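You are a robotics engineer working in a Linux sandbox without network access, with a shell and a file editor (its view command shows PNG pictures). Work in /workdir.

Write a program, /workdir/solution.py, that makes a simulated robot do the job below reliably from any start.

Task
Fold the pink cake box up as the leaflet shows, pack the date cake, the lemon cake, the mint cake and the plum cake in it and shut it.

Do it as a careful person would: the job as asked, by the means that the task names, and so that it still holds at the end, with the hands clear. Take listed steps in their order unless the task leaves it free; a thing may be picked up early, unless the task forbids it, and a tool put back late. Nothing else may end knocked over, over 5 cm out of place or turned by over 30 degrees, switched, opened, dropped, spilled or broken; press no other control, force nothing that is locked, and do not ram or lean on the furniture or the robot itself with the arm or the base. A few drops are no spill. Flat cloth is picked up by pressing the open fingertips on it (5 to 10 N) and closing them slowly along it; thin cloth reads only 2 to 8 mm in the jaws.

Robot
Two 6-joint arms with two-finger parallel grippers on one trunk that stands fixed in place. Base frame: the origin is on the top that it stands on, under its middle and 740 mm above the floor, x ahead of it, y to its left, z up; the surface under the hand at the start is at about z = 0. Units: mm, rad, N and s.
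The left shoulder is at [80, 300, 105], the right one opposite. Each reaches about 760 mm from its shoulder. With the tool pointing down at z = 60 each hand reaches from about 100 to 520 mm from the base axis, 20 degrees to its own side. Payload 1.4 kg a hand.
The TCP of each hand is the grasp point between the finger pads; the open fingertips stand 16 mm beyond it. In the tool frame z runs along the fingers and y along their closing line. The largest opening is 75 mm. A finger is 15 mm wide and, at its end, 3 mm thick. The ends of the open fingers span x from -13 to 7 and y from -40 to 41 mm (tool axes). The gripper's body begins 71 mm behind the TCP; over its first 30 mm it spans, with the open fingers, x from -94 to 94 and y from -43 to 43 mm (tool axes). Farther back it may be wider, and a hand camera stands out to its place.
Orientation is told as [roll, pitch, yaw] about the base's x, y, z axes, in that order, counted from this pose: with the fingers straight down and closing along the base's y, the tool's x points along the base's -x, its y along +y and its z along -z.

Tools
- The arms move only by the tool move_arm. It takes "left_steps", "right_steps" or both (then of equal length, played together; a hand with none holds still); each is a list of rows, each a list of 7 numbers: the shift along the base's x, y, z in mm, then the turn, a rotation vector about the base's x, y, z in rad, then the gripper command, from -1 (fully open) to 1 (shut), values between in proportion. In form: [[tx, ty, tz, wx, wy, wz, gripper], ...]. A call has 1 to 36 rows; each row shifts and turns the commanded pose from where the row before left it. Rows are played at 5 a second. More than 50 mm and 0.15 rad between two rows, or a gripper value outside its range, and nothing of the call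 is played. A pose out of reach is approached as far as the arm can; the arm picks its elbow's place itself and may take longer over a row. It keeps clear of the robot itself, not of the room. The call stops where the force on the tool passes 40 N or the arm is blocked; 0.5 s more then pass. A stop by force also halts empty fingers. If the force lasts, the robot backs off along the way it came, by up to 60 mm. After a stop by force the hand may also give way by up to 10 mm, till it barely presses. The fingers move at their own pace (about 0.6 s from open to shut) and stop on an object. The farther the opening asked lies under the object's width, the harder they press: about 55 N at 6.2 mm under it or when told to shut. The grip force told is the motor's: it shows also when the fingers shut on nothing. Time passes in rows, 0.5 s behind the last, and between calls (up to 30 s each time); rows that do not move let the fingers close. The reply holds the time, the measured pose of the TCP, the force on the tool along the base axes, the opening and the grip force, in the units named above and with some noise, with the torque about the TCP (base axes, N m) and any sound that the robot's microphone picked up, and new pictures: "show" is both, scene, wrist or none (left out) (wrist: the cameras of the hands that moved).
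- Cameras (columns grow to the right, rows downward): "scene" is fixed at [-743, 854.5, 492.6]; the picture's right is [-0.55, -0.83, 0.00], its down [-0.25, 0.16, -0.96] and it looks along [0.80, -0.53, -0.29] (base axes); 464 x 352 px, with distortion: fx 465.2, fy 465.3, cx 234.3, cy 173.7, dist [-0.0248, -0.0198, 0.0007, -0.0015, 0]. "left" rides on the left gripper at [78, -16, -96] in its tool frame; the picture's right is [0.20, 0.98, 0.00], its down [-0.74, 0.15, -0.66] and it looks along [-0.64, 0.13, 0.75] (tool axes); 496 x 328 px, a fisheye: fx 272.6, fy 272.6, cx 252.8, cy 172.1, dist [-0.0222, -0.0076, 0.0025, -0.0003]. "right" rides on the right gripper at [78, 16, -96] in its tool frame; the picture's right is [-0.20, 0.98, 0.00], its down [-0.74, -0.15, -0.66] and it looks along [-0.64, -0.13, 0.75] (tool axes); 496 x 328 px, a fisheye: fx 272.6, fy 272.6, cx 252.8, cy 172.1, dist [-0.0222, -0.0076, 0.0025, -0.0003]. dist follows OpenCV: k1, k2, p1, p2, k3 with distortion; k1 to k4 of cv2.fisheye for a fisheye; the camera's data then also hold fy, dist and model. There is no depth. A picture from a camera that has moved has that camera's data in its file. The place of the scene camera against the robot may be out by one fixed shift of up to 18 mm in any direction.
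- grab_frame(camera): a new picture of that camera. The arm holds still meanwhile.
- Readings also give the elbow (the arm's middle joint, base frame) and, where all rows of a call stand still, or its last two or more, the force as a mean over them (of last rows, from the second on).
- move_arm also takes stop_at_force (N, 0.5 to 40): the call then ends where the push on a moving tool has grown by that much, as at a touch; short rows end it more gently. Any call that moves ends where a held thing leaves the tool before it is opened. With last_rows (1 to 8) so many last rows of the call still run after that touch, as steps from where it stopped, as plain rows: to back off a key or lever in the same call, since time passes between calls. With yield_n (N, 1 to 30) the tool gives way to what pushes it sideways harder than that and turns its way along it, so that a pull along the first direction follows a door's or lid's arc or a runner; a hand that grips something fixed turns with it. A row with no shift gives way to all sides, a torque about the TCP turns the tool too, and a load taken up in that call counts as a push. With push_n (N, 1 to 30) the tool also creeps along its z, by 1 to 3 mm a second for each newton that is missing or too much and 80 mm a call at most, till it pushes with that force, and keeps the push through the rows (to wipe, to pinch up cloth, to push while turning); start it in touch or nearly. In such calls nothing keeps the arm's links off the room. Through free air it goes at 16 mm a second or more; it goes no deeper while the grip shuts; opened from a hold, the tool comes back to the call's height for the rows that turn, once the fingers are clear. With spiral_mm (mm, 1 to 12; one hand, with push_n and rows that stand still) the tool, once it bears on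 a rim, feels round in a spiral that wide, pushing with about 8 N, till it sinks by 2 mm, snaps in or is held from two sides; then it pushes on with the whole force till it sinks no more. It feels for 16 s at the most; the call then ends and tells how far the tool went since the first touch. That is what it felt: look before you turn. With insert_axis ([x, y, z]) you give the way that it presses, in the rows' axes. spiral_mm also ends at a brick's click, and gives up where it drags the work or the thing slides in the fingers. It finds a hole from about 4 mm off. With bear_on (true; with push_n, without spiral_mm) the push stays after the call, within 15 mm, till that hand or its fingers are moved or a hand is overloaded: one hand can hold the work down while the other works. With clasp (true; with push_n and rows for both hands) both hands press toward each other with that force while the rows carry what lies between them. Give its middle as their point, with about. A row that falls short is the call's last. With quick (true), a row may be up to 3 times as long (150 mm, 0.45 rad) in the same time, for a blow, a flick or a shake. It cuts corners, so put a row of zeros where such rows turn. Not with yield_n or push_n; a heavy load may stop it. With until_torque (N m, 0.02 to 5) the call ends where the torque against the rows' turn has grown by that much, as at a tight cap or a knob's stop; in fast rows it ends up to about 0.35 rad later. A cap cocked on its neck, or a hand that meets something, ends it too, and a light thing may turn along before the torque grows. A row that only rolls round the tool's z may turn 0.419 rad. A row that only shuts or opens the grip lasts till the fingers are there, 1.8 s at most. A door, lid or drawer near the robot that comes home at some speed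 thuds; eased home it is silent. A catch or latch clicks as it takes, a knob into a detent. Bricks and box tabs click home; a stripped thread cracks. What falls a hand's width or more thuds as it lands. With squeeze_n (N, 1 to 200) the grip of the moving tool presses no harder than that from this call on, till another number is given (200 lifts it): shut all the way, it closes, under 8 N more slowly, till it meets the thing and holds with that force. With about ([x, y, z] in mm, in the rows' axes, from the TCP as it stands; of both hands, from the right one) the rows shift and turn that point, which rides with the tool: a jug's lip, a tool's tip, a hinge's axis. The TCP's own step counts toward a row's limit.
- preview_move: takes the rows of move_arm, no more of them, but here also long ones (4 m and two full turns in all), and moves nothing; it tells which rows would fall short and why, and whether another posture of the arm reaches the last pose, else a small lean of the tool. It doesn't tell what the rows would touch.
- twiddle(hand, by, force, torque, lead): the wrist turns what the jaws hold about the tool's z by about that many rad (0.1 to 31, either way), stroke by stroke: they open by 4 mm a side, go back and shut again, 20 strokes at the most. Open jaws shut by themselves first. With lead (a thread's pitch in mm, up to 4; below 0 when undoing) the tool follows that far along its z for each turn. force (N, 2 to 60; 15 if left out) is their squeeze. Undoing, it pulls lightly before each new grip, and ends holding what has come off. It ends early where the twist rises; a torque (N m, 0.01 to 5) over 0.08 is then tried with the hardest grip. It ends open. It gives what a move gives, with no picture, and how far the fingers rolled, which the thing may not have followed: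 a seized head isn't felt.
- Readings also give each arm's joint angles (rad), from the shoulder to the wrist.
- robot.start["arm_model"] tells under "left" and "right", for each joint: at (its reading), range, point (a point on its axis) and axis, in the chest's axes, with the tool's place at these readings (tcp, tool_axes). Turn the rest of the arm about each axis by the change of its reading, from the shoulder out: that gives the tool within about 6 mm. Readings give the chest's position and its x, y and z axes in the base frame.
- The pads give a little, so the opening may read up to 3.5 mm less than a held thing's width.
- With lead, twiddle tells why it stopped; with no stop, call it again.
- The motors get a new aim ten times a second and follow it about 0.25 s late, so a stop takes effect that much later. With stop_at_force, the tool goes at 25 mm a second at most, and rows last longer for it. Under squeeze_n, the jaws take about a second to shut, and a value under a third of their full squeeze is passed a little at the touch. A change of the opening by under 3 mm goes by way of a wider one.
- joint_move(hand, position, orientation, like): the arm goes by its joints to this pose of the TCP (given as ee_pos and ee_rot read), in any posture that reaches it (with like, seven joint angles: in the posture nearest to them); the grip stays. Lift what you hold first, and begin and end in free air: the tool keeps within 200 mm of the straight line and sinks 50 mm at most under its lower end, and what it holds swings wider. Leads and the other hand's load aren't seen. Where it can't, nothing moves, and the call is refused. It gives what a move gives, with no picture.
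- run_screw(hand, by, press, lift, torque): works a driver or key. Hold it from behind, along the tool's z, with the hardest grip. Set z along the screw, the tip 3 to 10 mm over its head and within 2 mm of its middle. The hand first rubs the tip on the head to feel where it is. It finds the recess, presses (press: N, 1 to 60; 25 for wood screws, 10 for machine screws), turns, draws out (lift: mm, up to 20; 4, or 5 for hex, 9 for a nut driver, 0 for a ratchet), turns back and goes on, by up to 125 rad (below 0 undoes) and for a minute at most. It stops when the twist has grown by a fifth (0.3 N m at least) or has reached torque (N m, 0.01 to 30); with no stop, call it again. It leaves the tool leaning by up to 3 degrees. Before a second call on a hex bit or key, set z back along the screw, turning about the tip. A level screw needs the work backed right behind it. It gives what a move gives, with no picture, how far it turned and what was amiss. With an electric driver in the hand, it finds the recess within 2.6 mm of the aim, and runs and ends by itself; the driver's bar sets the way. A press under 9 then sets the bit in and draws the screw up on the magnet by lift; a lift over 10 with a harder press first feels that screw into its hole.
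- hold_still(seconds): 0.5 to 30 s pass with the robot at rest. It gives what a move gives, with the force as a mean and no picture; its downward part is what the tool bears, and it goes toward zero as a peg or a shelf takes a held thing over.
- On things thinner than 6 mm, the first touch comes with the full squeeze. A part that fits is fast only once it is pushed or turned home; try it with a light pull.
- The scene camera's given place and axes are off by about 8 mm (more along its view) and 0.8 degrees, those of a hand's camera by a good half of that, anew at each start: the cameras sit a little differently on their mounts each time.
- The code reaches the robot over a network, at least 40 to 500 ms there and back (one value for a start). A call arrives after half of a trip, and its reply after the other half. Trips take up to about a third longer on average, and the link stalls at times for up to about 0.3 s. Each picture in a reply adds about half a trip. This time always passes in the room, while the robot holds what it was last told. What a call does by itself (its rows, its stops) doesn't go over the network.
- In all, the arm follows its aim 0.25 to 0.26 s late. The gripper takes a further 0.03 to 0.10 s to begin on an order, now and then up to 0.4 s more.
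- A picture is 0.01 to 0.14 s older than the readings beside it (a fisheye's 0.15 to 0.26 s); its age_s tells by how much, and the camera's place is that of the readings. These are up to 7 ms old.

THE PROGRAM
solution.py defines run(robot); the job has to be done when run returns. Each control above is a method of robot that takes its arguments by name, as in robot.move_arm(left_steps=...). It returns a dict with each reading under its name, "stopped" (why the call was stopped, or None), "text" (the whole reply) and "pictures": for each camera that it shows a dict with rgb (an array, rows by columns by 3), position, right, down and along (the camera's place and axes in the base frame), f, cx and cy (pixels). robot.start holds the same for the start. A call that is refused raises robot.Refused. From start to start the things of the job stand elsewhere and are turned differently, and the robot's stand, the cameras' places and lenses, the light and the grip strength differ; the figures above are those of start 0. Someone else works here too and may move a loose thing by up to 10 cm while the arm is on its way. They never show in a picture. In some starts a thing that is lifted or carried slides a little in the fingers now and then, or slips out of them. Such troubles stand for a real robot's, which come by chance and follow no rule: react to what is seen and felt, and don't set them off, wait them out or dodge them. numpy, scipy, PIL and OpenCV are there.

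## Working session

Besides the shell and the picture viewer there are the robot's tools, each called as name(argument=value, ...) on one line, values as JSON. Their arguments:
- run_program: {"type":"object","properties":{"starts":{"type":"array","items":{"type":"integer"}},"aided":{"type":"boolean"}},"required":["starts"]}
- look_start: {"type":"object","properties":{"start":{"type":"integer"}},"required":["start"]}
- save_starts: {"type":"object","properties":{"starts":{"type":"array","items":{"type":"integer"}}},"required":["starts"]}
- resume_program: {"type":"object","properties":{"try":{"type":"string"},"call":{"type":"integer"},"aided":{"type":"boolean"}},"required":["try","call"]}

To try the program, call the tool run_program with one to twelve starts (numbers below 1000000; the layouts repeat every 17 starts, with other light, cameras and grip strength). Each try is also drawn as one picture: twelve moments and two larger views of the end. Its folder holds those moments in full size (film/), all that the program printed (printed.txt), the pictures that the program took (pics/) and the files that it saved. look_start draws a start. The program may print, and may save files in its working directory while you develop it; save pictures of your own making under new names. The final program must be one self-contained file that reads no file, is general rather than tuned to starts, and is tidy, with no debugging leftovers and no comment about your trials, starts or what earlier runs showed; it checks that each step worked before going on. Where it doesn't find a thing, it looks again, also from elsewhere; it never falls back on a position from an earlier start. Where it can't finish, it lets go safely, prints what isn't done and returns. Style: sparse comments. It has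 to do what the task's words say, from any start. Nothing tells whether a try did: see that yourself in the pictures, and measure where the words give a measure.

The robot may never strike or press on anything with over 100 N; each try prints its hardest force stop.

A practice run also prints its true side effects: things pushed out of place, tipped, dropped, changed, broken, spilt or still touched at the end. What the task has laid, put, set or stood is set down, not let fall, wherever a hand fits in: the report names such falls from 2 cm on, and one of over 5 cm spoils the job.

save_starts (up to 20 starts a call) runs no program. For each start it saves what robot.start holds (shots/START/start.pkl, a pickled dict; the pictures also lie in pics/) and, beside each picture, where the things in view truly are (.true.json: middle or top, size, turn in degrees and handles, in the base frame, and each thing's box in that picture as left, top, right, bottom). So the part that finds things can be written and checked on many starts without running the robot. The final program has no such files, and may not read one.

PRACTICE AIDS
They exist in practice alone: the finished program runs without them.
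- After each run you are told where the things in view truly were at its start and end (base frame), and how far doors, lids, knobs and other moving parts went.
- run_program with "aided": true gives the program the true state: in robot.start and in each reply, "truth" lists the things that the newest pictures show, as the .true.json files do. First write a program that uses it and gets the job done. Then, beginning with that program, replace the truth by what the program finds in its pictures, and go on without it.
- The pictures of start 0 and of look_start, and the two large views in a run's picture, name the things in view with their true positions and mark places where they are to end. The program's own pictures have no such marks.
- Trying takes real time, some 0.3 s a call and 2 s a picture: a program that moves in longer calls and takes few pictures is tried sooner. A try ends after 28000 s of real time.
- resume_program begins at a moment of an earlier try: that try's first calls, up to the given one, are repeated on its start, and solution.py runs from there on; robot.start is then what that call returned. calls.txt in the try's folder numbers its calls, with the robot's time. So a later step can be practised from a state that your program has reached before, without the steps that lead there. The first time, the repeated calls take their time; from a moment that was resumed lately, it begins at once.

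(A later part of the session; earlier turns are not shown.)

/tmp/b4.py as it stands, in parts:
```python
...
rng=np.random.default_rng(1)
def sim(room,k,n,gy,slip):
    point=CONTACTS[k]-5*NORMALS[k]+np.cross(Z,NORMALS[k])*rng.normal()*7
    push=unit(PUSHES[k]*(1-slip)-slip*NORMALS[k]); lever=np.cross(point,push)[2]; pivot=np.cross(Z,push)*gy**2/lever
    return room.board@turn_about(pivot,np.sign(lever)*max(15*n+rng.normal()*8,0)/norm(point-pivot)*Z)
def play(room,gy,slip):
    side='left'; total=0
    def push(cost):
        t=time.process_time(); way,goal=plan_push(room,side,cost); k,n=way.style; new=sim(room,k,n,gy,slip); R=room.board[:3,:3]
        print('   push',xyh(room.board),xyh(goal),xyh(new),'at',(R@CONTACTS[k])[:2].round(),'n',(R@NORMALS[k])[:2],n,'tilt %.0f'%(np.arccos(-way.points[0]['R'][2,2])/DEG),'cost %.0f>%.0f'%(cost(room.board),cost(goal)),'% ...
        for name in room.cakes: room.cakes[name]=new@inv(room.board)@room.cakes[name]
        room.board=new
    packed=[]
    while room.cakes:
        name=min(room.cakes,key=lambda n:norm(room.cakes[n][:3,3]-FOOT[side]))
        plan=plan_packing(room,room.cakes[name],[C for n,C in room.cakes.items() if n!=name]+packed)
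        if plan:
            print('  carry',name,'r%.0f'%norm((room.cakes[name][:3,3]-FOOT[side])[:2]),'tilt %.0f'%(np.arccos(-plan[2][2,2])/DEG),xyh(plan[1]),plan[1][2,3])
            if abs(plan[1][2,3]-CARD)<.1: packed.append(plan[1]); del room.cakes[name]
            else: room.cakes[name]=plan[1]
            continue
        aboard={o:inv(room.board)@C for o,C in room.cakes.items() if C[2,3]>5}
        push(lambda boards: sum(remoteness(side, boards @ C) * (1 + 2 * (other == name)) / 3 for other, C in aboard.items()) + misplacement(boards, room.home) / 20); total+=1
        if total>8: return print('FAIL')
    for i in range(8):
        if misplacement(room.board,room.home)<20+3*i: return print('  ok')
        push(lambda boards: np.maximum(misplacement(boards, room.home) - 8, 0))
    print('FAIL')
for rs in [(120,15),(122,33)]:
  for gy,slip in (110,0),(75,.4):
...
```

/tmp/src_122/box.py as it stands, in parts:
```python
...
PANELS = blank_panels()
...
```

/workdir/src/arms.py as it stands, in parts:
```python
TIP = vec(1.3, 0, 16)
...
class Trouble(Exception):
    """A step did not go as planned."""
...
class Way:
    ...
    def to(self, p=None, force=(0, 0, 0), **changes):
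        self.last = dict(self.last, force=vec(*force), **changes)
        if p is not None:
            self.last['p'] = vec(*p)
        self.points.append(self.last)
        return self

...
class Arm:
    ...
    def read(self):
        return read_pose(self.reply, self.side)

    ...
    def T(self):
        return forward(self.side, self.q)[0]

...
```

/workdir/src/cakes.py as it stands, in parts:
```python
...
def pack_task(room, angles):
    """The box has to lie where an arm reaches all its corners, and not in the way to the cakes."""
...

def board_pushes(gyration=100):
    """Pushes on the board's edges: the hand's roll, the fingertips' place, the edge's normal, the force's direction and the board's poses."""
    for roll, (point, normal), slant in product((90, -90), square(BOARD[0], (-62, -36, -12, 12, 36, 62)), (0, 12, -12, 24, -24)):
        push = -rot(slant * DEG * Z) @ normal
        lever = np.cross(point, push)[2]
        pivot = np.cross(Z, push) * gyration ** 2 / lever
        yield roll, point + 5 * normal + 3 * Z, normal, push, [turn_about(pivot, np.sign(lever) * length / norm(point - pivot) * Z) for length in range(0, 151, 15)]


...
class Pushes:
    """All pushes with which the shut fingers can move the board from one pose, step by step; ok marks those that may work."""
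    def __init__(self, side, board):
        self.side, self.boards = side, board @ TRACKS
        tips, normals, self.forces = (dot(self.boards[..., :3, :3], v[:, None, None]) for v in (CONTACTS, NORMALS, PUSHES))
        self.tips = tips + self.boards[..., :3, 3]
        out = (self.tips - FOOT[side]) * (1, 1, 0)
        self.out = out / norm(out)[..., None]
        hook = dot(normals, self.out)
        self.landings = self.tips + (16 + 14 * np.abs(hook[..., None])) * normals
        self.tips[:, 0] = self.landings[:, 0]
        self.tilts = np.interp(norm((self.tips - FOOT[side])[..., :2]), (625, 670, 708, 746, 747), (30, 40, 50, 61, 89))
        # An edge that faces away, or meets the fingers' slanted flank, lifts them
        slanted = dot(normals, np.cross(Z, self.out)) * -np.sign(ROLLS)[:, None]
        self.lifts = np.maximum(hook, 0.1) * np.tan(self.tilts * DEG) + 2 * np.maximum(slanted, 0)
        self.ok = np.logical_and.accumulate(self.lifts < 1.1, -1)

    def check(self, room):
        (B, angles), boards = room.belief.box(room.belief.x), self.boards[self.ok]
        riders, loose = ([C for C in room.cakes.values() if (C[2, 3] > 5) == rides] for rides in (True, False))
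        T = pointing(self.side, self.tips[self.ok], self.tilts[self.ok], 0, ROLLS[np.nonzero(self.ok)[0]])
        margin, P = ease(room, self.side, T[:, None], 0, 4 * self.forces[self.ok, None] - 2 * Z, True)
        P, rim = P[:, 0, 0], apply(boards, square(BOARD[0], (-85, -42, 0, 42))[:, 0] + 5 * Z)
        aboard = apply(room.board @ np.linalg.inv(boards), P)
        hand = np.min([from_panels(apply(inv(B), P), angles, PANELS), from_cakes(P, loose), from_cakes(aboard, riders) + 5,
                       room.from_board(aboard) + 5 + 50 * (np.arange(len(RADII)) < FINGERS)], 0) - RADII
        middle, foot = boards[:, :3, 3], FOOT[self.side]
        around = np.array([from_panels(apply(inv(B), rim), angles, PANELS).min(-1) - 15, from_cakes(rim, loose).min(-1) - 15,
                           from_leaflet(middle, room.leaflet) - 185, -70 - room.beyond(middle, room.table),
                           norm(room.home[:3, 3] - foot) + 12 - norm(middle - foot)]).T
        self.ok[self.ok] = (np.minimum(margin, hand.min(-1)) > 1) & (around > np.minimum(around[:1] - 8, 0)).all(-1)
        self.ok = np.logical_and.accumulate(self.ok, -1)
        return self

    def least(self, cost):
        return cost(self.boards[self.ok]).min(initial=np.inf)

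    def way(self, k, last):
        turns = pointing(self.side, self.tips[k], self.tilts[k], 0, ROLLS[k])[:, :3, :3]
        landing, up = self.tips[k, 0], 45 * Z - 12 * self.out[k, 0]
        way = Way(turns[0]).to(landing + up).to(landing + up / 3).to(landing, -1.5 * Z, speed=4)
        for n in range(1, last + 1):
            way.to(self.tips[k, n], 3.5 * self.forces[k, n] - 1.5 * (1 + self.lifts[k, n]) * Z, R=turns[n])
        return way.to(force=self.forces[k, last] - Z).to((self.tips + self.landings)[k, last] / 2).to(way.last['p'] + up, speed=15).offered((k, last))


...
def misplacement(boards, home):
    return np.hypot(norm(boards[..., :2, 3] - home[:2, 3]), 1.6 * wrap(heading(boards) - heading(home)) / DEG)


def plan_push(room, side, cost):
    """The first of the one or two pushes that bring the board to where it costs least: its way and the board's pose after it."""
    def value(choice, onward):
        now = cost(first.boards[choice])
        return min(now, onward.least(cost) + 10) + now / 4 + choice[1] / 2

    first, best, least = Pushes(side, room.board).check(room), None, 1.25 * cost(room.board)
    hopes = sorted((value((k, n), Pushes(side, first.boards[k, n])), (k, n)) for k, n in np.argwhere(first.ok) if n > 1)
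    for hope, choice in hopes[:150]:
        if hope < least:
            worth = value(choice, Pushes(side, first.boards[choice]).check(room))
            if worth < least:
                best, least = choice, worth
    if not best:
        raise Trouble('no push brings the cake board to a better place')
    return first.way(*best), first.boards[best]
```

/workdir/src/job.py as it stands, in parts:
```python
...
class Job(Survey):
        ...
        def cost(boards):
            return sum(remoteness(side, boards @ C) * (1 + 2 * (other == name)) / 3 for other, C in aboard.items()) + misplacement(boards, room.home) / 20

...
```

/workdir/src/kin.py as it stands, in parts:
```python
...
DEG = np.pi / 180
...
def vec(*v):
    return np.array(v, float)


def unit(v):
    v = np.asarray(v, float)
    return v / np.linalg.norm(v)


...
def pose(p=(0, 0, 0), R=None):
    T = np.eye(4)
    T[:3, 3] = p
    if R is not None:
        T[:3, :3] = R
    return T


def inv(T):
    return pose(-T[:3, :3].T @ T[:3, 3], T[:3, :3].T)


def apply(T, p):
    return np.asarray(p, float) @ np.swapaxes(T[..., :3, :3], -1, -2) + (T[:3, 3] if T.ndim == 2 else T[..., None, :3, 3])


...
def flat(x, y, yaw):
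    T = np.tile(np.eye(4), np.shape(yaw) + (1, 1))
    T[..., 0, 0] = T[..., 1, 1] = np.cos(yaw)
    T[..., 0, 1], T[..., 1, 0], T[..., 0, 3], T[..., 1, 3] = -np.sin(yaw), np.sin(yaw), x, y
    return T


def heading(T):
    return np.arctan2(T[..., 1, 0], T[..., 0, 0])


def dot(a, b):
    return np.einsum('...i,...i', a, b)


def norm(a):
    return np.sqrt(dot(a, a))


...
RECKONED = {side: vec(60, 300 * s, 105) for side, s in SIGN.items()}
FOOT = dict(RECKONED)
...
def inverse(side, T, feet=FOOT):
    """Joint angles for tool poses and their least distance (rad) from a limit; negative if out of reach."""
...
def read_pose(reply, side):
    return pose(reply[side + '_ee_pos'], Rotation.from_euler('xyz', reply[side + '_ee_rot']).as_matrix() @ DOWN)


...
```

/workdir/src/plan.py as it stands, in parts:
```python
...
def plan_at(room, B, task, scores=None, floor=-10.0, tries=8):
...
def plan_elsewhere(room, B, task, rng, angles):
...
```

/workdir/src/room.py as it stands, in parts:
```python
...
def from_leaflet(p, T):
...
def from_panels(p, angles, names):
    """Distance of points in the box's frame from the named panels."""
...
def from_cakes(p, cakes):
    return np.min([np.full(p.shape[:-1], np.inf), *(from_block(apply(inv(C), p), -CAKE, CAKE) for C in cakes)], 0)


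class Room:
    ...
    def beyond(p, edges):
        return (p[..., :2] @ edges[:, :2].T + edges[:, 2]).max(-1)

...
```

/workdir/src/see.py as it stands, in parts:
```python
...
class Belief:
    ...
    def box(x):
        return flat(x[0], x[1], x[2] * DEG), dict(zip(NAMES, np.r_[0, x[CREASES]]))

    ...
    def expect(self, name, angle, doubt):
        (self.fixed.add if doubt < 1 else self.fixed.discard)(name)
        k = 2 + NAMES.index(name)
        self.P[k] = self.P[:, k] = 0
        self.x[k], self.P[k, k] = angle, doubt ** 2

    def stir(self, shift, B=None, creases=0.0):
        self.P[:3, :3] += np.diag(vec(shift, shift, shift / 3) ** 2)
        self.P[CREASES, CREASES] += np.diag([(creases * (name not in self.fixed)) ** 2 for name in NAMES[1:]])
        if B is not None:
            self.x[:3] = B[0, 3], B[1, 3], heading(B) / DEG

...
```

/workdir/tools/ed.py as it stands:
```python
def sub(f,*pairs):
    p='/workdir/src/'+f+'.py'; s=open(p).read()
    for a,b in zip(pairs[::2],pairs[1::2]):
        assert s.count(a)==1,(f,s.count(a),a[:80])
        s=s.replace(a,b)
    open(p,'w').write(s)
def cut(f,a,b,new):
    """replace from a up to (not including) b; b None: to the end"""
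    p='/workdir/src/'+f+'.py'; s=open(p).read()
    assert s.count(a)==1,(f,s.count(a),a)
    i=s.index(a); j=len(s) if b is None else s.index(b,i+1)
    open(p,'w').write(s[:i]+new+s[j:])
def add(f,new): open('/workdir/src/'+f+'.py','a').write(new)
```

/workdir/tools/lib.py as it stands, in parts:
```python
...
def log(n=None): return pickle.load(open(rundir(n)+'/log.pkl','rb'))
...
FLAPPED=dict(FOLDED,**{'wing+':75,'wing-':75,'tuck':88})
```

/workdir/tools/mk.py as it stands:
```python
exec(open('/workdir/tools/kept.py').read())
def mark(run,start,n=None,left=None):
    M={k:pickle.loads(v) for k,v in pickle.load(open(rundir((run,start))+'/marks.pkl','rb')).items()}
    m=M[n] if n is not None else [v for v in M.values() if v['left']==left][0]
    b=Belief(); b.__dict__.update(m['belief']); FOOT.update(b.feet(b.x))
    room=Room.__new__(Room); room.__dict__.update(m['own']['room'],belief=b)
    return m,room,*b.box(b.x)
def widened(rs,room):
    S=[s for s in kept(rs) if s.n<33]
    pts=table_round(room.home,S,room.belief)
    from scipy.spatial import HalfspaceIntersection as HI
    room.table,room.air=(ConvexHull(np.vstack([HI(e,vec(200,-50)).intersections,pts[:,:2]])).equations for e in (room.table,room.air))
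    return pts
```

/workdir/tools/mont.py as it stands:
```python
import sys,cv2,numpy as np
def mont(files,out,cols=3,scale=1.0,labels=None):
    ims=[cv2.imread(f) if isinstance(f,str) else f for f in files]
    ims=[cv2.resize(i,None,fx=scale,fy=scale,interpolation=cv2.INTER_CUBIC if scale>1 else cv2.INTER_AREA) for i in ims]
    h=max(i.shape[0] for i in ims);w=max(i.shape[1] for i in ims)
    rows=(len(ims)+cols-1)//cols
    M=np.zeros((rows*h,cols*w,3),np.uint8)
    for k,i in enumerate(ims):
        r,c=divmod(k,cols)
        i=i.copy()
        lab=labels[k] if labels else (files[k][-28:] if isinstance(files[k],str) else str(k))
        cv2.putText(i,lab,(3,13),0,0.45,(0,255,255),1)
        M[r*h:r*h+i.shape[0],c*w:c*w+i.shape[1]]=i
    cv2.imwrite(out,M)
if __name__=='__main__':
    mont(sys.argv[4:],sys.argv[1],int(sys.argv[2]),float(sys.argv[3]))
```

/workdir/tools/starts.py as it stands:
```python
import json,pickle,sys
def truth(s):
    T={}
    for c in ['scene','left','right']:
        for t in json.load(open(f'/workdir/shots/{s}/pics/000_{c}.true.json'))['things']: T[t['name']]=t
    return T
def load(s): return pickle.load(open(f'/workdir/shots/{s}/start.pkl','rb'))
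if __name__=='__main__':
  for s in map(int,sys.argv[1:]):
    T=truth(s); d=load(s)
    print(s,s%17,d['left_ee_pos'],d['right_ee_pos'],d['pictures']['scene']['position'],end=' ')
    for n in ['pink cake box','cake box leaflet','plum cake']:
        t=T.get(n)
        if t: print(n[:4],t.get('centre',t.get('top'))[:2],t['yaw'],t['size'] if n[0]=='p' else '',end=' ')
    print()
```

```bash
cd /workdir && cat > /tmp/c1.py <<'EOF'
exec(open('/workdir/tools/lib.py').read())
r,s,a,b=map(int,sys.argv[1:5])
for e in log((r,s)):
    if a<=e['n']<=b and e['call']=='move_arm':
        h='left' if 'left_steps' in e['kw'] else 'right'; T=read_pose(e,h); rows=np.array(e['kw'][h+'_steps'])
        print(e['n'],h[0],len(rows),'cmd',rows[:,:3].sum(0).round(),'tip',apply(T,TIP).round(),'tilt %.0f'%(np.arccos(-T[2,2])/DEG),'F',np.round(e[h+'_ft_force']),'q',inverse(h,T,RECKONED)[0].round(2),(e['stopped'] or '')[:40])
        if e['stopped'] and len(sys.argv)>5: print(np.cumsum(rows[:,:3],0).round())
EOF
python3 /tmp/c1.py 123 15 60 90 1; echo;  python3 /tmp/c1.py 123 16 369 400 1; echo; python3 /tmp/c1.py 123 15 127 139
```

```text
60 l 9 cmd [140.  94. -89.] tip [788. 328.  64.] tilt 60 F [-4. -0.  1.] q [-0.12  1.12  0.81  0.17  1.5   1.55] 
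61 l 25 cmd [-26. -88. -83.] tip [785. 288.   6.] tilt 55 F [2. 5. 3.] q [-0.06  1.22  0.76  0.2   1.51  1.53] 
62 l 17 cmd [-17. -59.   4.] tip [771. 227.   5.] tilt 52 F [1. 4. 3.] q [0.03 1.18 0.8  0.26 1.55 1.56] 
63 l 1 cmd [-4. -5. -2.] tip [768. 221.   5.] tilt 52 F [0. 6. 4.] q [0.04 1.17 0.81 0.26 1.54 1.56] 
64 l 13 cmd [16. 70. 74.] tip [759. 240.  43.] tilt 51 F [3. 0. 0.] q [-0.01  1.09  0.82  0.34  1.46  1.52] 
65 l 6 cmd [-100. -104.  119.] tip [657. 141. 153.] tilt 45 F [-4.  1. -2.] q [0.23 0.82 0.7  0.84 1.68 0.94] 
67 l 5 cmd [19. 59.  0.] tip [673. 197. 160.] tilt 45 F [ 1. -0.  0.] q [0.04 0.77 0.86 0.75 1.36 1.48] 
69 l 3 cmd [ 21. -66. -83.] tip [692. 138.  94.] tilt 46 F [-0. -0.  0.] q [0.26 0.84 0.97 0.57 1.84 1.66] 
71 l 25 cmd [-61. -30. -23.] tip [634. 108.  64.] tilt 41 F [-1.  0. -0.] q [ 0.51  0.86  1.05  0.63  1.96 -1.46] 
73 l 5 cmd [ 95. -82.  -6.] tip [729.  25.  57.] tilt 58 F [-6.  4. -0.] q [ 0.46  1.12  0.8   0.21  1.62 -1.51] 
74 l 26 cmd [-20. 102. -79.] tip [733.  30.   5.] tilt 56 F [-0. -0. -0.] q [ 0.45  1.21  0.78  0.17  1.61 -1.51] stopped in row 14 (left hand): the force
[[ -5.   3.  -2.]
 [  2.   1. -19.]
 [  5.   1. -31.]
 [  6.   1. -34.]
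 [  6.   2. -43.]
 [  5.   2. -52.]
 [  4.   3. -61.]
 [  3.   3. -69.]
 [  3.   4. -71.]
 [  1.  17. -70.]
 [ -0.  24. -72.]
 [ -1.  32. -74.]
 [ -2.  39. -76.]
 [ -3.  46. -78.]
 [ -4.  53. -80.]
 [ -5.  61. -81.]
 [ -6.  68. -83.]
 [ -8.  75. -84.]
 [ -9.  78. -84.]
 [-11.  82. -83.]
 [-12.  85. -82.]
 [-14.  88. -82.]
 [-15.  92. -81.]
 [-17.  95. -80.]
 [-18.  98. -80.]
 [-20. 102. -79.]]
75 l 6 cmd [ 2. 23. 73.] tip [733.  53.  60.] tilt 55 F [ 0.  0. -1.] q [ 0.42  1.1   0.78  0.3   1.59 -1.53] 
76 l 5 cmd [-92. 161.  63.] tip [644. 217. 134.] tilt 40 F [ 5. -1.  1.] q [ 0.26  0.67  1.06  0.71  1.71 -1.32] 
78 l 22 cmd [  6.  19. -41.] tip [643. 231. 100.] tilt 34 F [-5. -1. -2.] q [-0.06  0.87  0.83  0.95  1.24  1.47] 
80 l 3 cmd [-29. -96. -10.] tip [612. 138.  87.] tilt 25 F [-6.  1. -1.] q [0.14 0.9  0.76 1.11 1.35 1.67] 
82 l 27 cmd [ 109. -105.  -48.] tip [731.  35.  52.] tilt 58 F [ 2. -0.  1.] q [ 0.45  1.11  0.83  0.2   1.63 -1.52] 
83 l 26 cmd [-17.  99. -66.] tip [727.  93.   3.] tilt 47 F [ 1. -5.  3.] q [ 0.38  1.16  0.79  0.37  1.61 -1.49] 
84 l 18 cmd [-27.  57.   9.] tip [700. 149.   2.] tilt 38 F [ 2. -4.  2.] q [ 0.31  1.06  0.86  0.56  1.59 -1.49] 
85 l 2 cmd [3. 6. 2.] tip [698. 156.   2.] tilt 37 F [ 0. -5.  3.] q [ 0.3   1.05  0.89  0.55  1.59 -1.51] 
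86 l 10 cmd [  6. -54.  77.] tip [693. 145.  46.] tilt 38 F [ 2. -1. -1.] q [ 0.32  1.03  0.75  0.7   1.62 -1.47] 
87 l 4 cmd [-82.  81. 126.] tip [611. 221. 182.] tilt 42 F [ 3. -1.  2.] q [ 0.24  0.42  1.3   0.68  1.63 -1.7 ] 
89 l 23 cmd [ 45.  16. -49.] tip [652. 232. 140.] tilt 49 F [-4. -1. -1.] q [-0.09  0.7   1.12  0.58  1.11  1.39] 

369 l 24 cmd [ 69. -51. -86.] tip [675.  12.  49.] tilt 42 F [-6.  4. -1.] q [ 0.53  1.12  0.62  0.67  1.65 -1.54] 
370 l 23 cmd [ 55.  71. -82.] tip [692.  16.  -9.] tilt 45 F [-3.  2.  0.] q [ 0.51  1.17  0.8   0.39  1.65 -1.55] stopped in row 14 (left hand): the force
[[ -6.   1. -11.]
 [  1.  -1. -32.]
 [  4.  -1. -43.]
 [  5.  -1. -47.]
 [  4.  -1. -55.]
 [  3.   0. -63.]
 [  2.   1. -71.]
 [  1.   2. -79.]
 [  0.   2. -80.]
 [  7.  12. -80.]
 [ 11.  17. -80.]
 [ 15.  22. -80.]
 [ 20.  28. -80.]
 [ 24.  33. -80.]
 [ 28.  39. -80.]
 [ 32.  44. -80.]
 [ 36.  50. -80.]
 [ 40.  55. -80.]
 [ 44.  61. -80.]
 [ 47.  63. -81.]
 [ 50.  66. -81.]
 [ 53.  68. -82.]
 [ 55.  71. -82.]]
371 l 5 cmd [ 3. 22. 67.] tip [692.  38.  41.] tilt 45 F [-3.  2. -2.] q [ 0.48  1.08  0.77  0.52  1.63 -1.57] 
372 l 23 cmd [-52. 103.  75.] tip [641. 139. 119.] tilt 34 F [-1.  1. -0.] q [0.22 0.82 0.79 0.94 1.66 1.55] 
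374 l 21 cmd [ 0. -9. 13.] tip [641. 140. 147.] tilt 42 F [-0.  0. -0.] q [ 0.43  0.82  0.78  0.88  1.89 -1.3 ] 
376 l 4 cmd [ 70.  79. -81.] tip [709. 213.  74.] tilt 41 F [ 3. -0.  1.] q [ 0.16  0.95  0.81  0.69  1.42 -1.61] 
378 l 3 cmd [-25. -98.  -4.] tip [686. 116.  70.] tilt 38 F [-4.  1. -1.] q [ 0.42  1.07  0.62  0.82  1.83 -1.67] 
380 l 3 cmd [-32.  -7.  37.] tip [655. 106.  87.] tilt 37 F [ 4. -2. -0.] q [ 0.38  0.87  0.86  0.76  1.55 -1.44] 
382 l 22 cmd [-54.  73. -50.] tip [600. 180.  38.] tilt 26 F [ 3. -0. -0.] q [0.13 0.72 1.23 0.74 1.54 1.46] 
383 l 24 cmd [ 26. -79. -56.] tip [621. 111.  -9.] tilt 26 F [-6.  2.  0.] q [0.24 0.95 1.01 0.74 1.53 1.48] 
384 l 5 cmd [ 9. 19.  0.] tip [627. 120.  -9.] tilt 26 F [-3.  1.  0.] q [0.21 0.97 0.97 0.75 1.49 1.45] 
385 l 13 cmd [-26.  19.  59.] tip [604. 139.  36.] tilt 25 F [-2.  1. -1.] q [0.2  0.8  1.09 0.81 1.54 1.45] 
386 l 4 cmd [11. 36. 96.] tip [612. 171. 149.] tilt 45 F [-5. -1. -1.] q [-0.03  0.85  0.78  1.05  0.92  1.46] 
388 l 24 cmd [ 59.  10. -61.] tip [675. 184.  79.] tilt 42 F [6. 0. 2.] q [ 0.14  0.84  0.95  0.72  1.18 -1.67] 
390 l 2 cmd [-36. -49. -13.] tip [640. 136.  73.] tilt 35 F [-2. -0. -1.] q [ 0.26  0.85  0.88  0.87  1.28 -1.54] 
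392 l 2 cmd [23. 69. 36.] tip [665. 202.  99.] tilt 42 F [5. 1. 2.] q [ 0.11  0.73  1.09  0.67  1.18 -1.8 ] 
394 l 7 cmd [  28. -218.  -73.] tip [695. -13.  44.] tilt 52 F [0. 1. 1.] q [ 0.54  1.1   0.81  0.32  1.65 -1.56] 
395 l 27 cmd [ 54. 100. -83.] tip [751.  61. -13.] tilt 55 F [-3. -3.  3.] q [ 0.43  1.31  0.67  0.2   1.69 -1.57] 
396 l 5 cmd [ -9. -27.  -3.] tip [752.  55. -13.] tilt 56 F [-2.  1.  3.] q [ 0.45  1.37  0.55  0.25  1.75 -1.55] 
397 l 12 cmd [-16. -24.  76.] tip [730.  39.  21.] tilt 56 F [ 3. -1. -1.] q [ 0.47  1.16  0.83  0.17  1.7  -1.55] 
398 l 6 cmd [-31. 204. 126.] tip [692. 236. 140.] tilt 45 F [-1.  0. -1.] q [ 0.03  0.87  0.71  0.91  1.1  -1.89] 
400 l 24 cmd [-50. -64.  -7.] tip [639. 169. 152.] tilt 44 F [-2. -1. -1.] q [-0.01  0.89  0.7   0.98  1.02  1.45] 

128 l 3 cmd [-62. -52. -87.] tip [562. 241.  47.] tilt 30 F [1. 1. 0.] q [0.01 0.47 1.64 0.52 1.51 1.49] 
129 l 32 cmd [ 94. -57. -46.] tip [656. 185.  13.] tilt 34 F [-3.  1.  0.] q [0.1  0.86 1.16 0.54 1.5  1.53] 
130 l 3 cmd [-11.  12.   7.] tip [650. 191.  14.] tilt 35 F [ 4. -0.  1.] q [0.09 0.81 1.25 0.48 1.5  1.52] 
131 l 11 cmd [-24.  -4.  50.] tip [620. 192.  51.] tilt 31 F [-1.  1. -2.] q [0.09 0.7  1.25 0.66 1.51 1.52] 
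132 l 3 cmd [-13.  15. 108.] tip [609. 203. 166.] tilt 35 F [ 0.  1. -0.] q [-0.01  0.7   0.87  1.05  1.23  1.54] 
134 l 3 cmd [ -33.   19. -123.] tip [575. 227.  42.] tilt 29 F [3. 1. 1.] q [0.03 0.54 1.54 0.56 1.51 1.5 ] 
135 l 28 cmd [ 86. -44. -41.] tip [656. 185.   6.] tilt 33 F [-6.  0. -1.] q [0.1  0.88 1.13 0.56 1.51 1.53] 
136 l 2 cmd [-6. 12.  7.] tip [654. 190.   6.] tilt 33 F [ 5. -0.  1.] q [0.09 0.87 1.17 0.53 1.5  1.51] 
137 l 10 cmd [-29.  -3.  50.] tip [622. 192.  50.] tilt 31 F [ 0. -0. -1.] q [0.09 0.72 1.23 0.66 1.51 1.52] 
138 l 3 cmd [ 22. -21.  87.] tip [651. 172. 139.] tilt 43 F [-3.  0. -1.] q [0.18 0.68 1.02 0.7  1.68 1.33] 
```

```bash
cd /workdir && cat > /tmp/c2.py <<'EOF'
exec(open('/workdir/tools/lib.py').read())
def slide(board,path,mu,c):
    B=board.copy()
    pts=np.vstack([np.linspace(a,b,16)[1:] for a,b in zip(path,path[1:])]); last=path[0]
    for p in pts:
        q=apply(inv(B),p)[:2]; v=(B[:3,:3].T@(p-last))[:2]; last=p
        i=np.abs(q).argmax(); pen=90-abs(q[i])
        if pen<=0: continue
        n=np.eye(2)[i]*np.sign(q[i]); t=vec(-n[1],n[0]); r=q-5*n; w=vec(-r[1],r[0])
        M=np.eye(2)+np.outer(w,w)/c**2
        v=(v@t)*t-pen*n
        f=np.linalg.solve(M,v)
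        if abs(f@t)>-mu*(f@n):
            f=-n+mu*np.sign(f@t)*t; f*=pen/(-(M@f)@n)
        B=B@flat(*f,w@f/c**2)
    return B
if __name__=='__main__':
  D=[((733,225,0),(692,151,-10),(61,90),(735,225,3),(710,135,-3)),((707,142,-2),(668,239,-3),(34,-91),(710,135,-3),(702,243,-16)),((737,106,42),(752,145,48),(-25,-106),(727,123,38),(768,149,53)),((700,245,-16),(733,224,-1),(-97,-9),(702,243,-16),(715,238,-12)),((712,239,-12),(738,224,-1),(-96,-16),(715,238,-12),(747,233,-4))]
  P=lambda a: flat(a[0],a[1],a[2]*DEG)
  for mu in .15,.25,.35,.5,.8:
    for c in 75,100,125:
        o=[]
        for a,b,at,t0,t1 in D:
            p=vec(a[0]+at[0],a[1]+at[1],0); e=apply(P(b)@inv(P(a)),p); l=apply(inv(P(a)),p); i=np.abs(l).argmax(); n=P(a)[:3,i]*np.sign(l[i])
            R=slide(P(t0),np.array([p+18*n,*np.linspace(p,e,6)[1:],e+8*unit(e-p)]),mu,c); o.append('(%4.0f,%4.0f,%4.0f)'%(R[0,3]-t1[0],R[1,3]-t1[1],heading(R)/DEG-t1[2]))
        print(mu,c,*o)
EOF
python3 /tmp/c2.py
```

```text
0.15 75 (  -2,  11, -17) ( -11,   2,  17) ( -23,   1,   4) (  20,  -3,  14) (  -6,  -1,   6)
0.15 100 (   3,   6, -10) (  -9,   2,  16) ( -18,   5,  -2) (  25,  -7,   8) (  -3,  -3,   1)
0.15 125 (   7,   2,  -5) (  -7,   2,  15) ( -15,   7,  -5) (  28, -10,   5) (  -0,  -4,  -1)
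0.25 75 (  -8,  12, -14) ( -19,   2,  15) ( -25,   4,   2) (  19,  -5,  15) (  -7,  -2,   7)
0.25 100 (  -4,   6,  -8) ( -17,   2,  15) ( -20,   8,  -3) (  24, -10,   9) (  -3,  -5,   2)
0.25 125 (  -1,   3,  -4) ( -16,   2,  14) ( -17,  10,  -6) (  27, -13,   6) (  -1,  -7,  -1)
0.35 75 ( -13,  12, -12) ( -26,   3,  13) ( -26,   7,   1) (  19,  -7,  16) (  -7,  -3,   8)
0.35 100 ( -10,   6,  -7) ( -25,   3,  13) ( -22,  11,  -4) (  23, -12,  10) (  -4,  -7,   3)
0.35 125 (  -9,   3,  -3) ( -24,   3,  13) ( -19,  14,  -7) (  26, -16,   6) (  -2, -10,   0)
0.5 75 ( -21,  11, -10) ( -31,   4,  12) ( -28,  12,  -1) (  18,  -8,  17) (  -8,  -4,   8)
0.5 100 ( -17,   6,  -5) ( -31,   4,  12) ( -25,  16,  -5) (  22, -15,  11) (  -5, -10,   4)
0.5 125 ( -14,   3,  -2) ( -32,   4,  12) ( -22,  18,  -8) (  25, -20,   7) (  -3, -13,   1)
0.8 75 ( -22,  11,  -9) ( -31,   4,  12) ( -31,  19,  -4) (  18,  -9,  17) (  -8,  -5,   8)
0.8 100 ( -17,   6,  -5) ( -31,   4,  12) ( -27,  19,  -6) (  22, -17,  12) (  -5, -10,   4)
0.8 125 ( -14,   3,  -2) ( -32,   4,  12) ( -23,  19,  -8) (  24, -22,   8) (  -3, -15,   1)
```

```bash
cd /workdir && python3 - <<'EOF'
exec(open('/workdir/tools/ed.py').read())
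sub('cakes', "gyration=100", "gyration=115", "(-62, -36, -12, 12, 36, 62)), (0, 12, -12, 24, -24))", "(-63, -42, -21, 1, 21, 42, 63)), (0, 13, -13))",
 "self.ok = np.logical_and.accumulate(self.lifts < 1.1, -1)", "self.lifts[:, 0] = 0\n        self.ok = np.logical_and.accumulate((self.lifts < 1.25) & (self.tilts < 62), -1)",
 "-70 - room.beyond(middle, room.table)", "-100 - room.beyond(middle, room.table)",
 '''.to(landing, -1.5 * Z, speed=4)
        for n in range(1, last + 1):
            way.to(self.tips[k, n], 3.5 * self.forces[k, n] - 1.5 * (1 + self.lifts[k, n]) * Z, R=turns[n])
        return way.to(force=self.forces[k, last] - Z)''', '''.to(landing, -1.5 * Z, speed=4)
        sideways = self.forces[k] - self.out[k] * dot(self.forces, self.out)[k, :, None]
        for n in range(1, last + 1):
            way.to(self.tips[k, n], 3 * sideways[n] - (1 + 1.5 * self.lifts[k, n]) * Z, R=turns[n])
        return way.to(force=-Z)''')
cut('cakes', 'def plan_push(', None, '''def plan_push(room, side, cost, spurned=()):
    """The first of the few pushes that bring the board to where it costs least: its way and the board's pose after it."""
    first = Pushes(side, room.board).check(room)
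    best, least, beam = None, cost(room.board), [(None, 0, first)]
    for _ in range(3):
        ends = [(choice or (k, n), toll + 7 + n / 2 + 3 * pushes.lifts[k, 1], pushes.boards[k, n]) for choice, toll, pushes in beam for k, n in np.argwhere(pushes.ok) if n > 1]
        if not ends:
            break
        choices, tolls, boards = map(np.array, zip(*ends))
        costs = cost(boards)
        order = np.argsort(tolls + costs)
        if (tolls + costs)[order[0]] < least:
            best, least = tuple(choices[order[0]]), (tolls + costs)[order[0]]
        cells = np.c_[boards[order, :2, 3] / 30, heading(boards[order]) / (14 * DEG)].round()
        # Later pushes must also work if the board stays somewhat farther off
        astray = pose(8 * unit((room.board[:3, 3] - FOOT[side]) * (1, 1, 0)))
        beam = ((tuple(choices[i]), tolls[i] + costs[i] / 10, Pushes(side, astray @ boards[i]).check(room)) for i in order[np.sort(np.unique(cells, True, axis=0)[1])[:70]])
    if not best:
        raise Trouble('no push brings the cake board to a better place')
    return first.way(*best), first.boards[best]
''')
sub('cakes', "def plan_push(room, side, cost, spurned=()):", "def plan_push(room, side, cost):")
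EOF
cat > /tmp/b8.py <<'EOF'
src=open('/tmp/b4.py').read(); exec(src[:src.index('for rs in [(120')].replace('new=sim(room,k,n,gy,slip)',"new=slide(room.board,np.array([w['p'] for w in way.points[2:-3]])+rng.normal(size=3)*(6,6,0),slip,gy)"))
src=open('/tmp/c2.py').read(); exec(src[src.index('def slide'):src.index('if __name')])
import copy,io,contextlib
which=int(sys.argv[1]); rng=np.random.default_rng(which)
for rs in [(122,which)]:
    m,room0,B,angles=mark(*rs,left=4); widened(rs,room0)
    b=room0.belief
    for n,a in dict(FLAPPED,back=45,lid=10,**{'wing+':90,'wing-':90,'tuck':70}).items():
        if n!='base': b.expect(n,a,1)
    B,angles=b.box(b.x); t=pack_task(room0,angles); p=plan_at(room0,B,t)
    if p.score<9: p=plan_elsewhere(room0,B,t,rng,angles)
    b.stir(0,p.B); fails=0
    for i in range(16):
        room=copy.copy(room0); room.cakes=dict(room0.cakes); FOOT['left']=vec(55,300,105)+rng.normal(size=3)*(14,5,0)
        gy,slip=rng.uniform(95,130),rng.uniform(.15,.35)
        f=io.StringIO(); t=time.time()
        with contextlib.redirect_stdout(f):
            try: play(room,gy,slip)
            except Trouble as e: print('FAIL',e)
        o=f.getvalue(); print(rs,FOOT['left'].round(),round(gy),round(slip,2),''.join(l.split()[0][0] for l in o.splitlines()),round(time.time()-t))
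        fails+='FAIL' in o
        if 'FAIL' in o and fails<4 or i==0: print(o)
EOF
python3 /tmp/b8.py 32 > /tmp/o32 & python3 /tmp/b8.py 33; wait; cat /tmp/o32
```

```text
(122, 33) [ 45. 309. 105.] 121 0.35 cccpF 7
  carry lemon r643 tilt 46 (339,168,11) 3.0
  carry date r692 tilt 52 (546,250,-6) 0.0
  carry date r505 tilt 22 (352,106,11) 3.0
   push (724,118,38) (707,109,44) (709,107,43) at [ 32. 105.] n [0.79 0.62] 2 tilt 58 cost 131>108 0.8s
FAIL no push brings the cake board to a better place

(122, 33) [ 50. 298. 105.] 126 0.32 cccpF 8
  carry lemon r636 tilt 46 (339,168,11) 3.0
  carry date r686 tilt 52 (553,265,-3) 0.0
  carry date r505 tilt 22 (352,106,11) 3.0
   push (724,118,38) (704,107,44) (706,107,41) at [45. 89.] n [0.79 0.62] 2 tilt 60 cost 122>96 1.1s
FAIL no push brings the cake board to a better place

(122, 33) [ 53. 299. 105.] 111 0.24 cccpccppcppo 31
(122, 33) [ 24. 299. 105.] 130 0.2 cF 2
  carry lemon r661 tilt 50 (276,155,11) 3.0
FAIL no push brings the cake board to a better place

(122, 33) [ 62. 292. 105.] 115 0.34 cccpccppcpo 30
(122, 33) [ 55. 302. 105.] 116 0.33 cccpF 8
(122, 33) [ 45. 299. 105.] 121 0.2 cccpF 7
(122, 33) [ 66. 305. 105.] 107 0.28 ccpccppcppo 30
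(122, 33) [ 67. 301. 105.] 97 0.34 ccpccppcppo 28
(122, 33) [ 40. 307. 105.] 117 0.31 cpcF 5
(122, 33) [ 37. 299. 105.] 109 0.31 cpcF 5
(122, 33) [ 45. 299. 105.] 126 0.23 cccpF 6
(122, 33) [ 75. 297. 105.] 120 0.29 ccccpcppo 27
(122, 33) [ 42. 297. 105.] 104 0.24 cpcF 5
(122, 33) [ 79. 291. 105.] 103 0.16 ccccpcpo 19
(122, 33) [ 74. 303. 105.] 120 0.32 ccccpcpo 19
(122, 32) [ 79. 301. 105.] 114 0.34 ccccppccpo 28
  carry lemon r608 tilt 41 (331,197,10) 3.0
  carry mint r625 tilt 52 (343,134,10) 3.0
  carry date r670 tilt 50 (509,312,1) 0.0
  carry date r430 tilt 0 (268,186,10) 3.0
   push (727,226,3) (723,245,-3) (726,238,-1) at [-58. -93.] n [ 0.05 -1.  ] 2 tilt 30 cost 42>33 4.4s
   push (726,238,-1) (685,145,-19) (687,148,-19) at [65. 89.] n [0.02 1.  ] 8 tilt 52 cost 37>14 6.5s
  carry plum r675 tilt 50 (428,-64,-46) 0.0
  carry plum r505 tilt 46 (279,123,10) 3.0
   push (687,148,-19) (725,231,-3) (723,232,-2) at [-10. -92.] n [-0.33 -0.94] 7 tilt 35 cost 87>4 7.8s
  ok

(122, 32) [ 15. 301. 105.] 102 0.27 ccpF 7
  carry lemon r672 tilt 50 (331,197,10) 3.0
  carry mint r688 tilt 52 (343,134,10) 3.0
   push (727,226,3) (723,245,-3) (727,239,-2) at [-58. -93.] n [ 0.05 -1.  ] 2 tilt 43 cost 141>118 1.5s
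FAIL no push brings the cake board to a better place

(122, 32) [ 57. 301. 105.] 114 0.23 ccpccppccppo 45
(122, 32) [ 65. 304. 105.] 98 0.17 ccccppccpo 26
(122, 32) [ 49. 301. 105.] 125 0.17 ccppcpccppo 34
(122, 32) [ 49. 303. 105.] 100 0.16 ccpccppccppo 39
(122, 32) [ 33. 306. 105.] 100 0.18 ccppccppccppo 35
(122, 32) [ 41. 303. 105.] 123 0.22 ccppccpccppo 32
(122, 32) [ 61. 301. 105.] 115 0.34 ccpccpccpo 20
(122, 32) [ 59. 302. 105.] 116 0.31 ccpccpccpo 20
(122, 32) [ 46. 295. 105.] 106 0.32 ccppcpccppo 36
(122, 32) [ 54. 301. 105.] 97 0.22 ccpccpccpo 22
(122, 32) [ 36. 293. 105.] 104 0.22 ccppcppccpppo 39
(122, 32) [ 44. 300. 105.] 110 0.16 ccppccpccppo 32
(122, 32) [ 64. 291. 105.] 127 0.26 ccccppccpo 27
(122, 32) [ 23. 297. 105.] 99 0.3 ccppF 10
  carry lemon r664 tilt 50 (331,197,10) 3.0
  carry mint r680 tilt 52 (343,134,10) 3.0
   push (727,226,3) (723,245,-3) (727,254,-6) at [-58. -93.] n [ 0.05 -1.  ] 2 tilt 41 cost 130>107 1.5s
   push (727,254,-6) (696,170,-7) (697,172,-8) at [32. 87.] n [0.12 0.99] 6 tilt 60 cost 107>92 2.2s
FAIL no push brings the cake board to a better place
```

```bash
cd /workdir && sed -i 's/from_leaflet(middle, room.leaflet) - 185/from_leaflet(middle, room.leaflet) - 145/' src/cakes.py; sed -i 's|(1 + 2 \* (other == name)) / 3|(0.7 + (other == name))|' /tmp/b4.py src/job.py; sed -i 's/ or i==0: print/: print/' /tmp/b8.py; python3 /tmp/b8.py 32 > /tmp/o32 & python3 /tmp/b8.py 33; wait; cat /tmp/o32
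```

```text
(122, 33) [ 45. 309. 105.] 121 0.35 cccppccpcppo 37
(122, 33) [ 66. 293. 105.] 118 0.24 ccpcppcppo 42
(122, 33) [ 54. 303. 105.] 96 0.27 cccpcppcppo 44
(122, 33) [ 32. 307. 105.] 95 0.32 cF 1
  carry lemon r655 tilt 50 (339,168,11) 3.0
FAIL no push brings the cake board to a better place

(122, 33) [ 63. 296. 105.] 125 0.3 cccpcpcppo 31
(122, 33) [ 50. 307. 105.] 105 0.22 cccpcppcppo 40
(122, 33) [ 66. 308. 105.] 106 0.26 ccpcccpo 13
(122, 33) [ 32. 295. 105.] 112 0.3 cF 2
  carry lemon r652 tilt 50 (339,168,11) 3.0
FAIL no push brings the cake board to a better place

(122, 33) [ 49. 301. 105.] 106 0.31 cccpcppcppo 44
(122, 33) [ 57. 304. 105.] 96 0.24 cccppccpcppo 44
(122, 33) [ 69. 296. 105.] 97 0.22 ccpcccpo 14
(122, 33) [ 31. 301. 105.] 121 0.19 cF 1
  carry lemon r655 tilt 50 (339,168,11) 3.0
FAIL no push brings the cake board to a better place

(122, 33) [ 64. 308. 105.] 125 0.19 cccpcccpo 14
(122, 33) [ 45. 297. 105.] 121 0.18 cccpppccppo 39
(122, 33) [ 38. 294. 105.] 127 0.34 cF 1
(122, 33) [ 71. 289. 105.] 115 0.19 ccccpcppo 28
(122, 32) [ 79. 301. 105.] 114 0.34 ccccppccpo 33
(122, 32) [ 15. 301. 105.] 102 0.27 ccpF 8
  carry lemon r672 tilt 50 (331,197,10) 3.0
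  carry mint r688 tilt 52 (343,134,10) 3.0
   push (727,226,3) (723,245,-3) (727,239,-2) at [-58. -93.] n [ 0.05 -1.  ] 2 tilt 43 cost 254>213 1.8s
FAIL no push brings the cake board to a better place

(122, 32) [ 57. 301. 105.] 114 0.23 ccpccF 12
  carry lemon r631 tilt 41 (331,197,10) 3.0
  carry mint r647 tilt 52 (343,134,10) 3.0
   push (727,226,3) (681,108,-20) (685,98,-17) at [58. 93.] n [-0.05  1.  ] 10 tilt 56 cost 156>70 5.6s
  carry date r679 tilt 50 (486,312,1) 0.0
  carry date r430 tilt 0 (268,186,10) 3.0
FAIL no push brings the cake board to a better place

(122, 32) [ 29. 302. 105.] 126 0.28 ccpppccccpppo 40
(122, 32) [ 56. 302. 105.] 103 0.3 ccpccccpo 18
(122, 32) [ 50. 293. 105.] 103 0.16 ccpcppccpppo 35
(122, 32) [ 76. 306. 105.] 125 0.17 ccccppccpo 30
(122, 32) [ 66. 307. 105.] 105 0.34 ccccppccpo 30
(122, 32) [ 54. 296. 105.] 115 0.32 ccpcccppo 22
(122, 32) [ 60. 296. 105.] 112 0.22 ccpccpccpo 32
(122, 32) [ 46. 294. 105.] 105 0.34 ccpccppccppo 46
(122, 32) [ 58. 305. 105.] 115 0.31 ccpccpccpo 26
(122, 32) [ 51. 286. 105.] 106 0.2 ccpccppccpppo 54
(122, 32) [ 68. 293. 105.] 98 0.2 ccccppccpo 32
(122, 32) [ 72. 297. 105.] 130 0.35 ccccppccpo 28
(122, 32) [ 54. 297. 105.] 98 0.32 ccpcccpo 15
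```

```bash
cd /workdir && python3 - <<'EOF'
exec(open('/workdir/tools/ed.py').read())
sub('cakes', '''        self.landings = self.tips + (16 + 14 * np.abs(hook[..., None])) * normals
''', '''        aside = normals - 0.8 * np.maximum(hook, 0)[..., None] * self.out
        self.landings = self.tips + aside * ((16 + 12 * np.abs(hook)) / dot(aside, normals))[..., None]
''', '''        around = np.array([from_panels(apply(inv(B), rim), angles, PANELS).min(-1) - 15, from_cakes(rim, loose).min(-1) - 15,
                           from_leaflet(middle, room.leaflet) - 145, -100 - room.beyond(middle, room.table),
                           norm(room.home[:3, 3] - foot) + 12 - norm(middle - foot)]).T
''', '''        things = np.min([from_panels(apply(inv(B), rim), angles, PANELS), from_cakes(rim, loose), from_leaflet(rim, room.leaflet) - 12], -1) - 15
        around = np.array([*things, -80 - room.beyond(middle, room.table), norm(room.home[:3, 3] - foot) + 12 - norm(middle - foot)]).T
''', '''    def least(self, cost):
        return cost(self.boards[self.ok]).min(initial=np.inf)
''', '''    def lead_back(self, home):
        return misplacement(self.boards[self.ok], home).min(initial=np.inf) < 15 + 0.45 * misplacement(self.boards[0, 0], home)
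''')
cut('cakes', 'def plan_push(', None, '''def plan_push(room, side, cost):
    """The first of the few pushes that bring the board to where it costs least: its way and the board's pose after it."""
    first = Pushes(side, room.board).check(room)
    best, least, beam = None, cost(room.board), [(None, 0, first)]
    for _ in range(3):
        ends = [(choice or (k, n), toll + 7 + n / 2 + 3 * pushes.lifts[k, 1], pushes.boards[k, n], 8 * (pushes.forces + pushes.out)[k, n])
                for choice, toll, pushes in beam for k, n in np.argwhere(pushes.ok) if n > 1 and toll + 8 < least]
        if not ends:
            break
        choices, tolls, boards, errors = map(np.array, zip(*ends))
        totals, beam = tolls + cost(boards), []
        order = np.argsort(totals)
        cells = np.c_[boards[order, :2, 3] / 25, heading(boards[order]) / (12 * DEG)].round()
        for i in order[np.sort(np.unique(cells, True, axis=0)[1])[:60]]:
            onward = Pushes(side, pose(errors[i]) @ boards[i]).check(room)
            if onward.lead_back(room.home) or misplacement(boards[i], room.home) < misplacement(room.board, room.home) - 15:
                beam.append((tuple(choices[i]), 0.9 * tolls[i] + 0.1 * totals[i], onward))
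                if totals[i] < least:
                    best, least = beam[-1][0], totals[i]
    if not best:
        raise Trouble('no push brings the cake board to a better place')
    return first.way(*best), first.boards[best]
''')
EOF
sed -i 's/vec(55,300,105)+rng.normal(size=3)\*(14,5,0)/vec(48,300,105)+rng.normal(size=3)*(12,5,0)/' /tmp/b8.py
python3 /tmp/b8.py 32 > /tmp/o32 & python3 /tmp/b8.py 33; wait; cat /tmp/o32
```

```text
(122, 33) [ 40. 309. 105.] 121 0.35 cpcppccppo 46
(122, 33) [ 57. 293. 105.] 118 0.24 cccpcppcppo 39
(122, 33) [ 47. 303. 105.] 96 0.27 cccppccpcpo 33
(122, 33) [ 24. 300. 105.] 121 0.27 cpcpppcpcppo 61
(122, 33) [ 64. 301. 105.] 107 0.31 cccpcccpo 15
(122, 33) [ 59. 301. 105.] 97 0.34 cccpcppcppo 43
(122, 33) [ 35. 307. 105.] 117 0.31 cpcppcpcppo 47
(122, 33) [ 58. 307. 105.] 111 0.29 cccpcppcppo 35
(122, 33) [ 40. 298. 105.] 108 0.32 cpcppccppo 41
(122, 33) [ 68. 295. 105.] 122 0.2 ccpccpo 12
(122, 33) [ 43. 310. 105.] 115 0.2 cpcppccppo 38
(122, 33) [ 62. 289. 105.] 115 0.19 cccpcccpo 16
(122, 33) [ 49. 302. 105.] 101 0.24 cccpcppcppo 36
(122, 33) [ 67. 296. 105.] 129 0.26 ccpcccpo 17
(122, 33) [ 50. 300. 105.] 117 0.31 cccpcppcppo 41
(122, 33) [ 36. 298. 105.] 99 0.32 cpcppccppo 32
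(122, 32) [ 69. 301. 105.] 114 0.34 ccccppccppo 39
(122, 32) [ 56. 294. 105.] 129 0.25 ccpccpccpo 36
(122, 32) [ 53. 298. 105.] 118 0.16 ccpccppccppo 48
(122, 32) [ 62. 297. 105.] 109 0.25 ccccppccppo 34
(122, 32) [ 43. 296. 105.] 100 0.23 ccpccppccppo 39
(122, 32) [ 63. 311. 105.] 98 0.24 ccpccccpo 21
(122, 32) [ 63. 299. 105.] 112 0.31 ccccppccpo 31
(122, 32) [ 82. 296. 105.] 98 0.25 ccccpccpo 16
(122, 32) [ 58. 302. 105.] 123 0.16 ccpccppccppo 44
(122, 32) [ 57. 303. 105.] 106 0.34 ccpccpccpo 33
(122, 32) [ 58. 303. 105.] 104 0.22 ccpccpccppo 38
(122, 32) [ 45. 286. 105.] 106 0.2 ccppcccpo 33
(122, 32) [ 65. 294. 105.] 104 0.34 ccccppccpo 31
(122, 32) [ 28. 302. 105.] 104 0.24 ccpppccpccpF 51
  carry lemon r659 tilt 46 (331,197,10) 3.0
  carry mint r676 tilt 52 (343,134,10) 3.0
   push (727,226,3) (722,255,-7) (728,260,-8) at [-58. -93.] n [ 0.05 -1.  ] 3 tilt 39 cost 225>168 6.2s
   push (728,260,-8) (700,190,-8) (703,185,-8) at [34. 86.] n [0.14 0.99] 5 tilt 58 cost 178>146 8.8s
   push (703,185,-8) (704,251,-19) (707,249,-19) at [-34. -86.] n [-0.15 -0.99] 5 tilt 41 cost 157>106 11.6s
  carry date r701 tilt 52 (457,288,-1) 0.0
  carry date r430 tilt 0 (268,186,10) 3.0
   push (707,249,-19) (626,123,-20) (629,107,-18) at [50. 78.] n [0.33 0.94] 10 tilt 57 cost 114>22 11.6s
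  carry plum r683 tilt 50 (415,-59,-43) 0.0
  carry plum r530 tilt 36 (279,123,10) 3.0
   push (629,107,-18) (706,109,-4) (695,111,-1) at [-105.  -31.] n [-0.95  0.32] 6 tilt 30 cost 150>111 1.7s
FAIL no push brings the cake board to a better place

(122, 32) [ 42. 307. 105.] 124 0.19 ccppccpccppo 42
(122, 32) [ 37. 308. 105.] 116 0.34 ccppccF 29
  carry lemon r650 tilt 46 (331,197,10) 3.0
  carry mint r668 tilt 52 (343,134,10) 3.0
   push (727,226,3) (707,143,-5) (712,144,-2) at [37. 92.] n [-0.05  1.  ] 6 tilt 56 cost 206>193 9.2s
   push (712,144,-2) (699,259,-11) (703,269,-10) at [ -2. -90.] n [-0.04 -1.  ] 8 tilt 54 cost 217>84 6.3s
  carry date r686 tilt 50 (467,294,-1) 0.0
  carry date r430 tilt 0 (268,186,10) 3.0
FAIL no push brings the cake board to a better place
```

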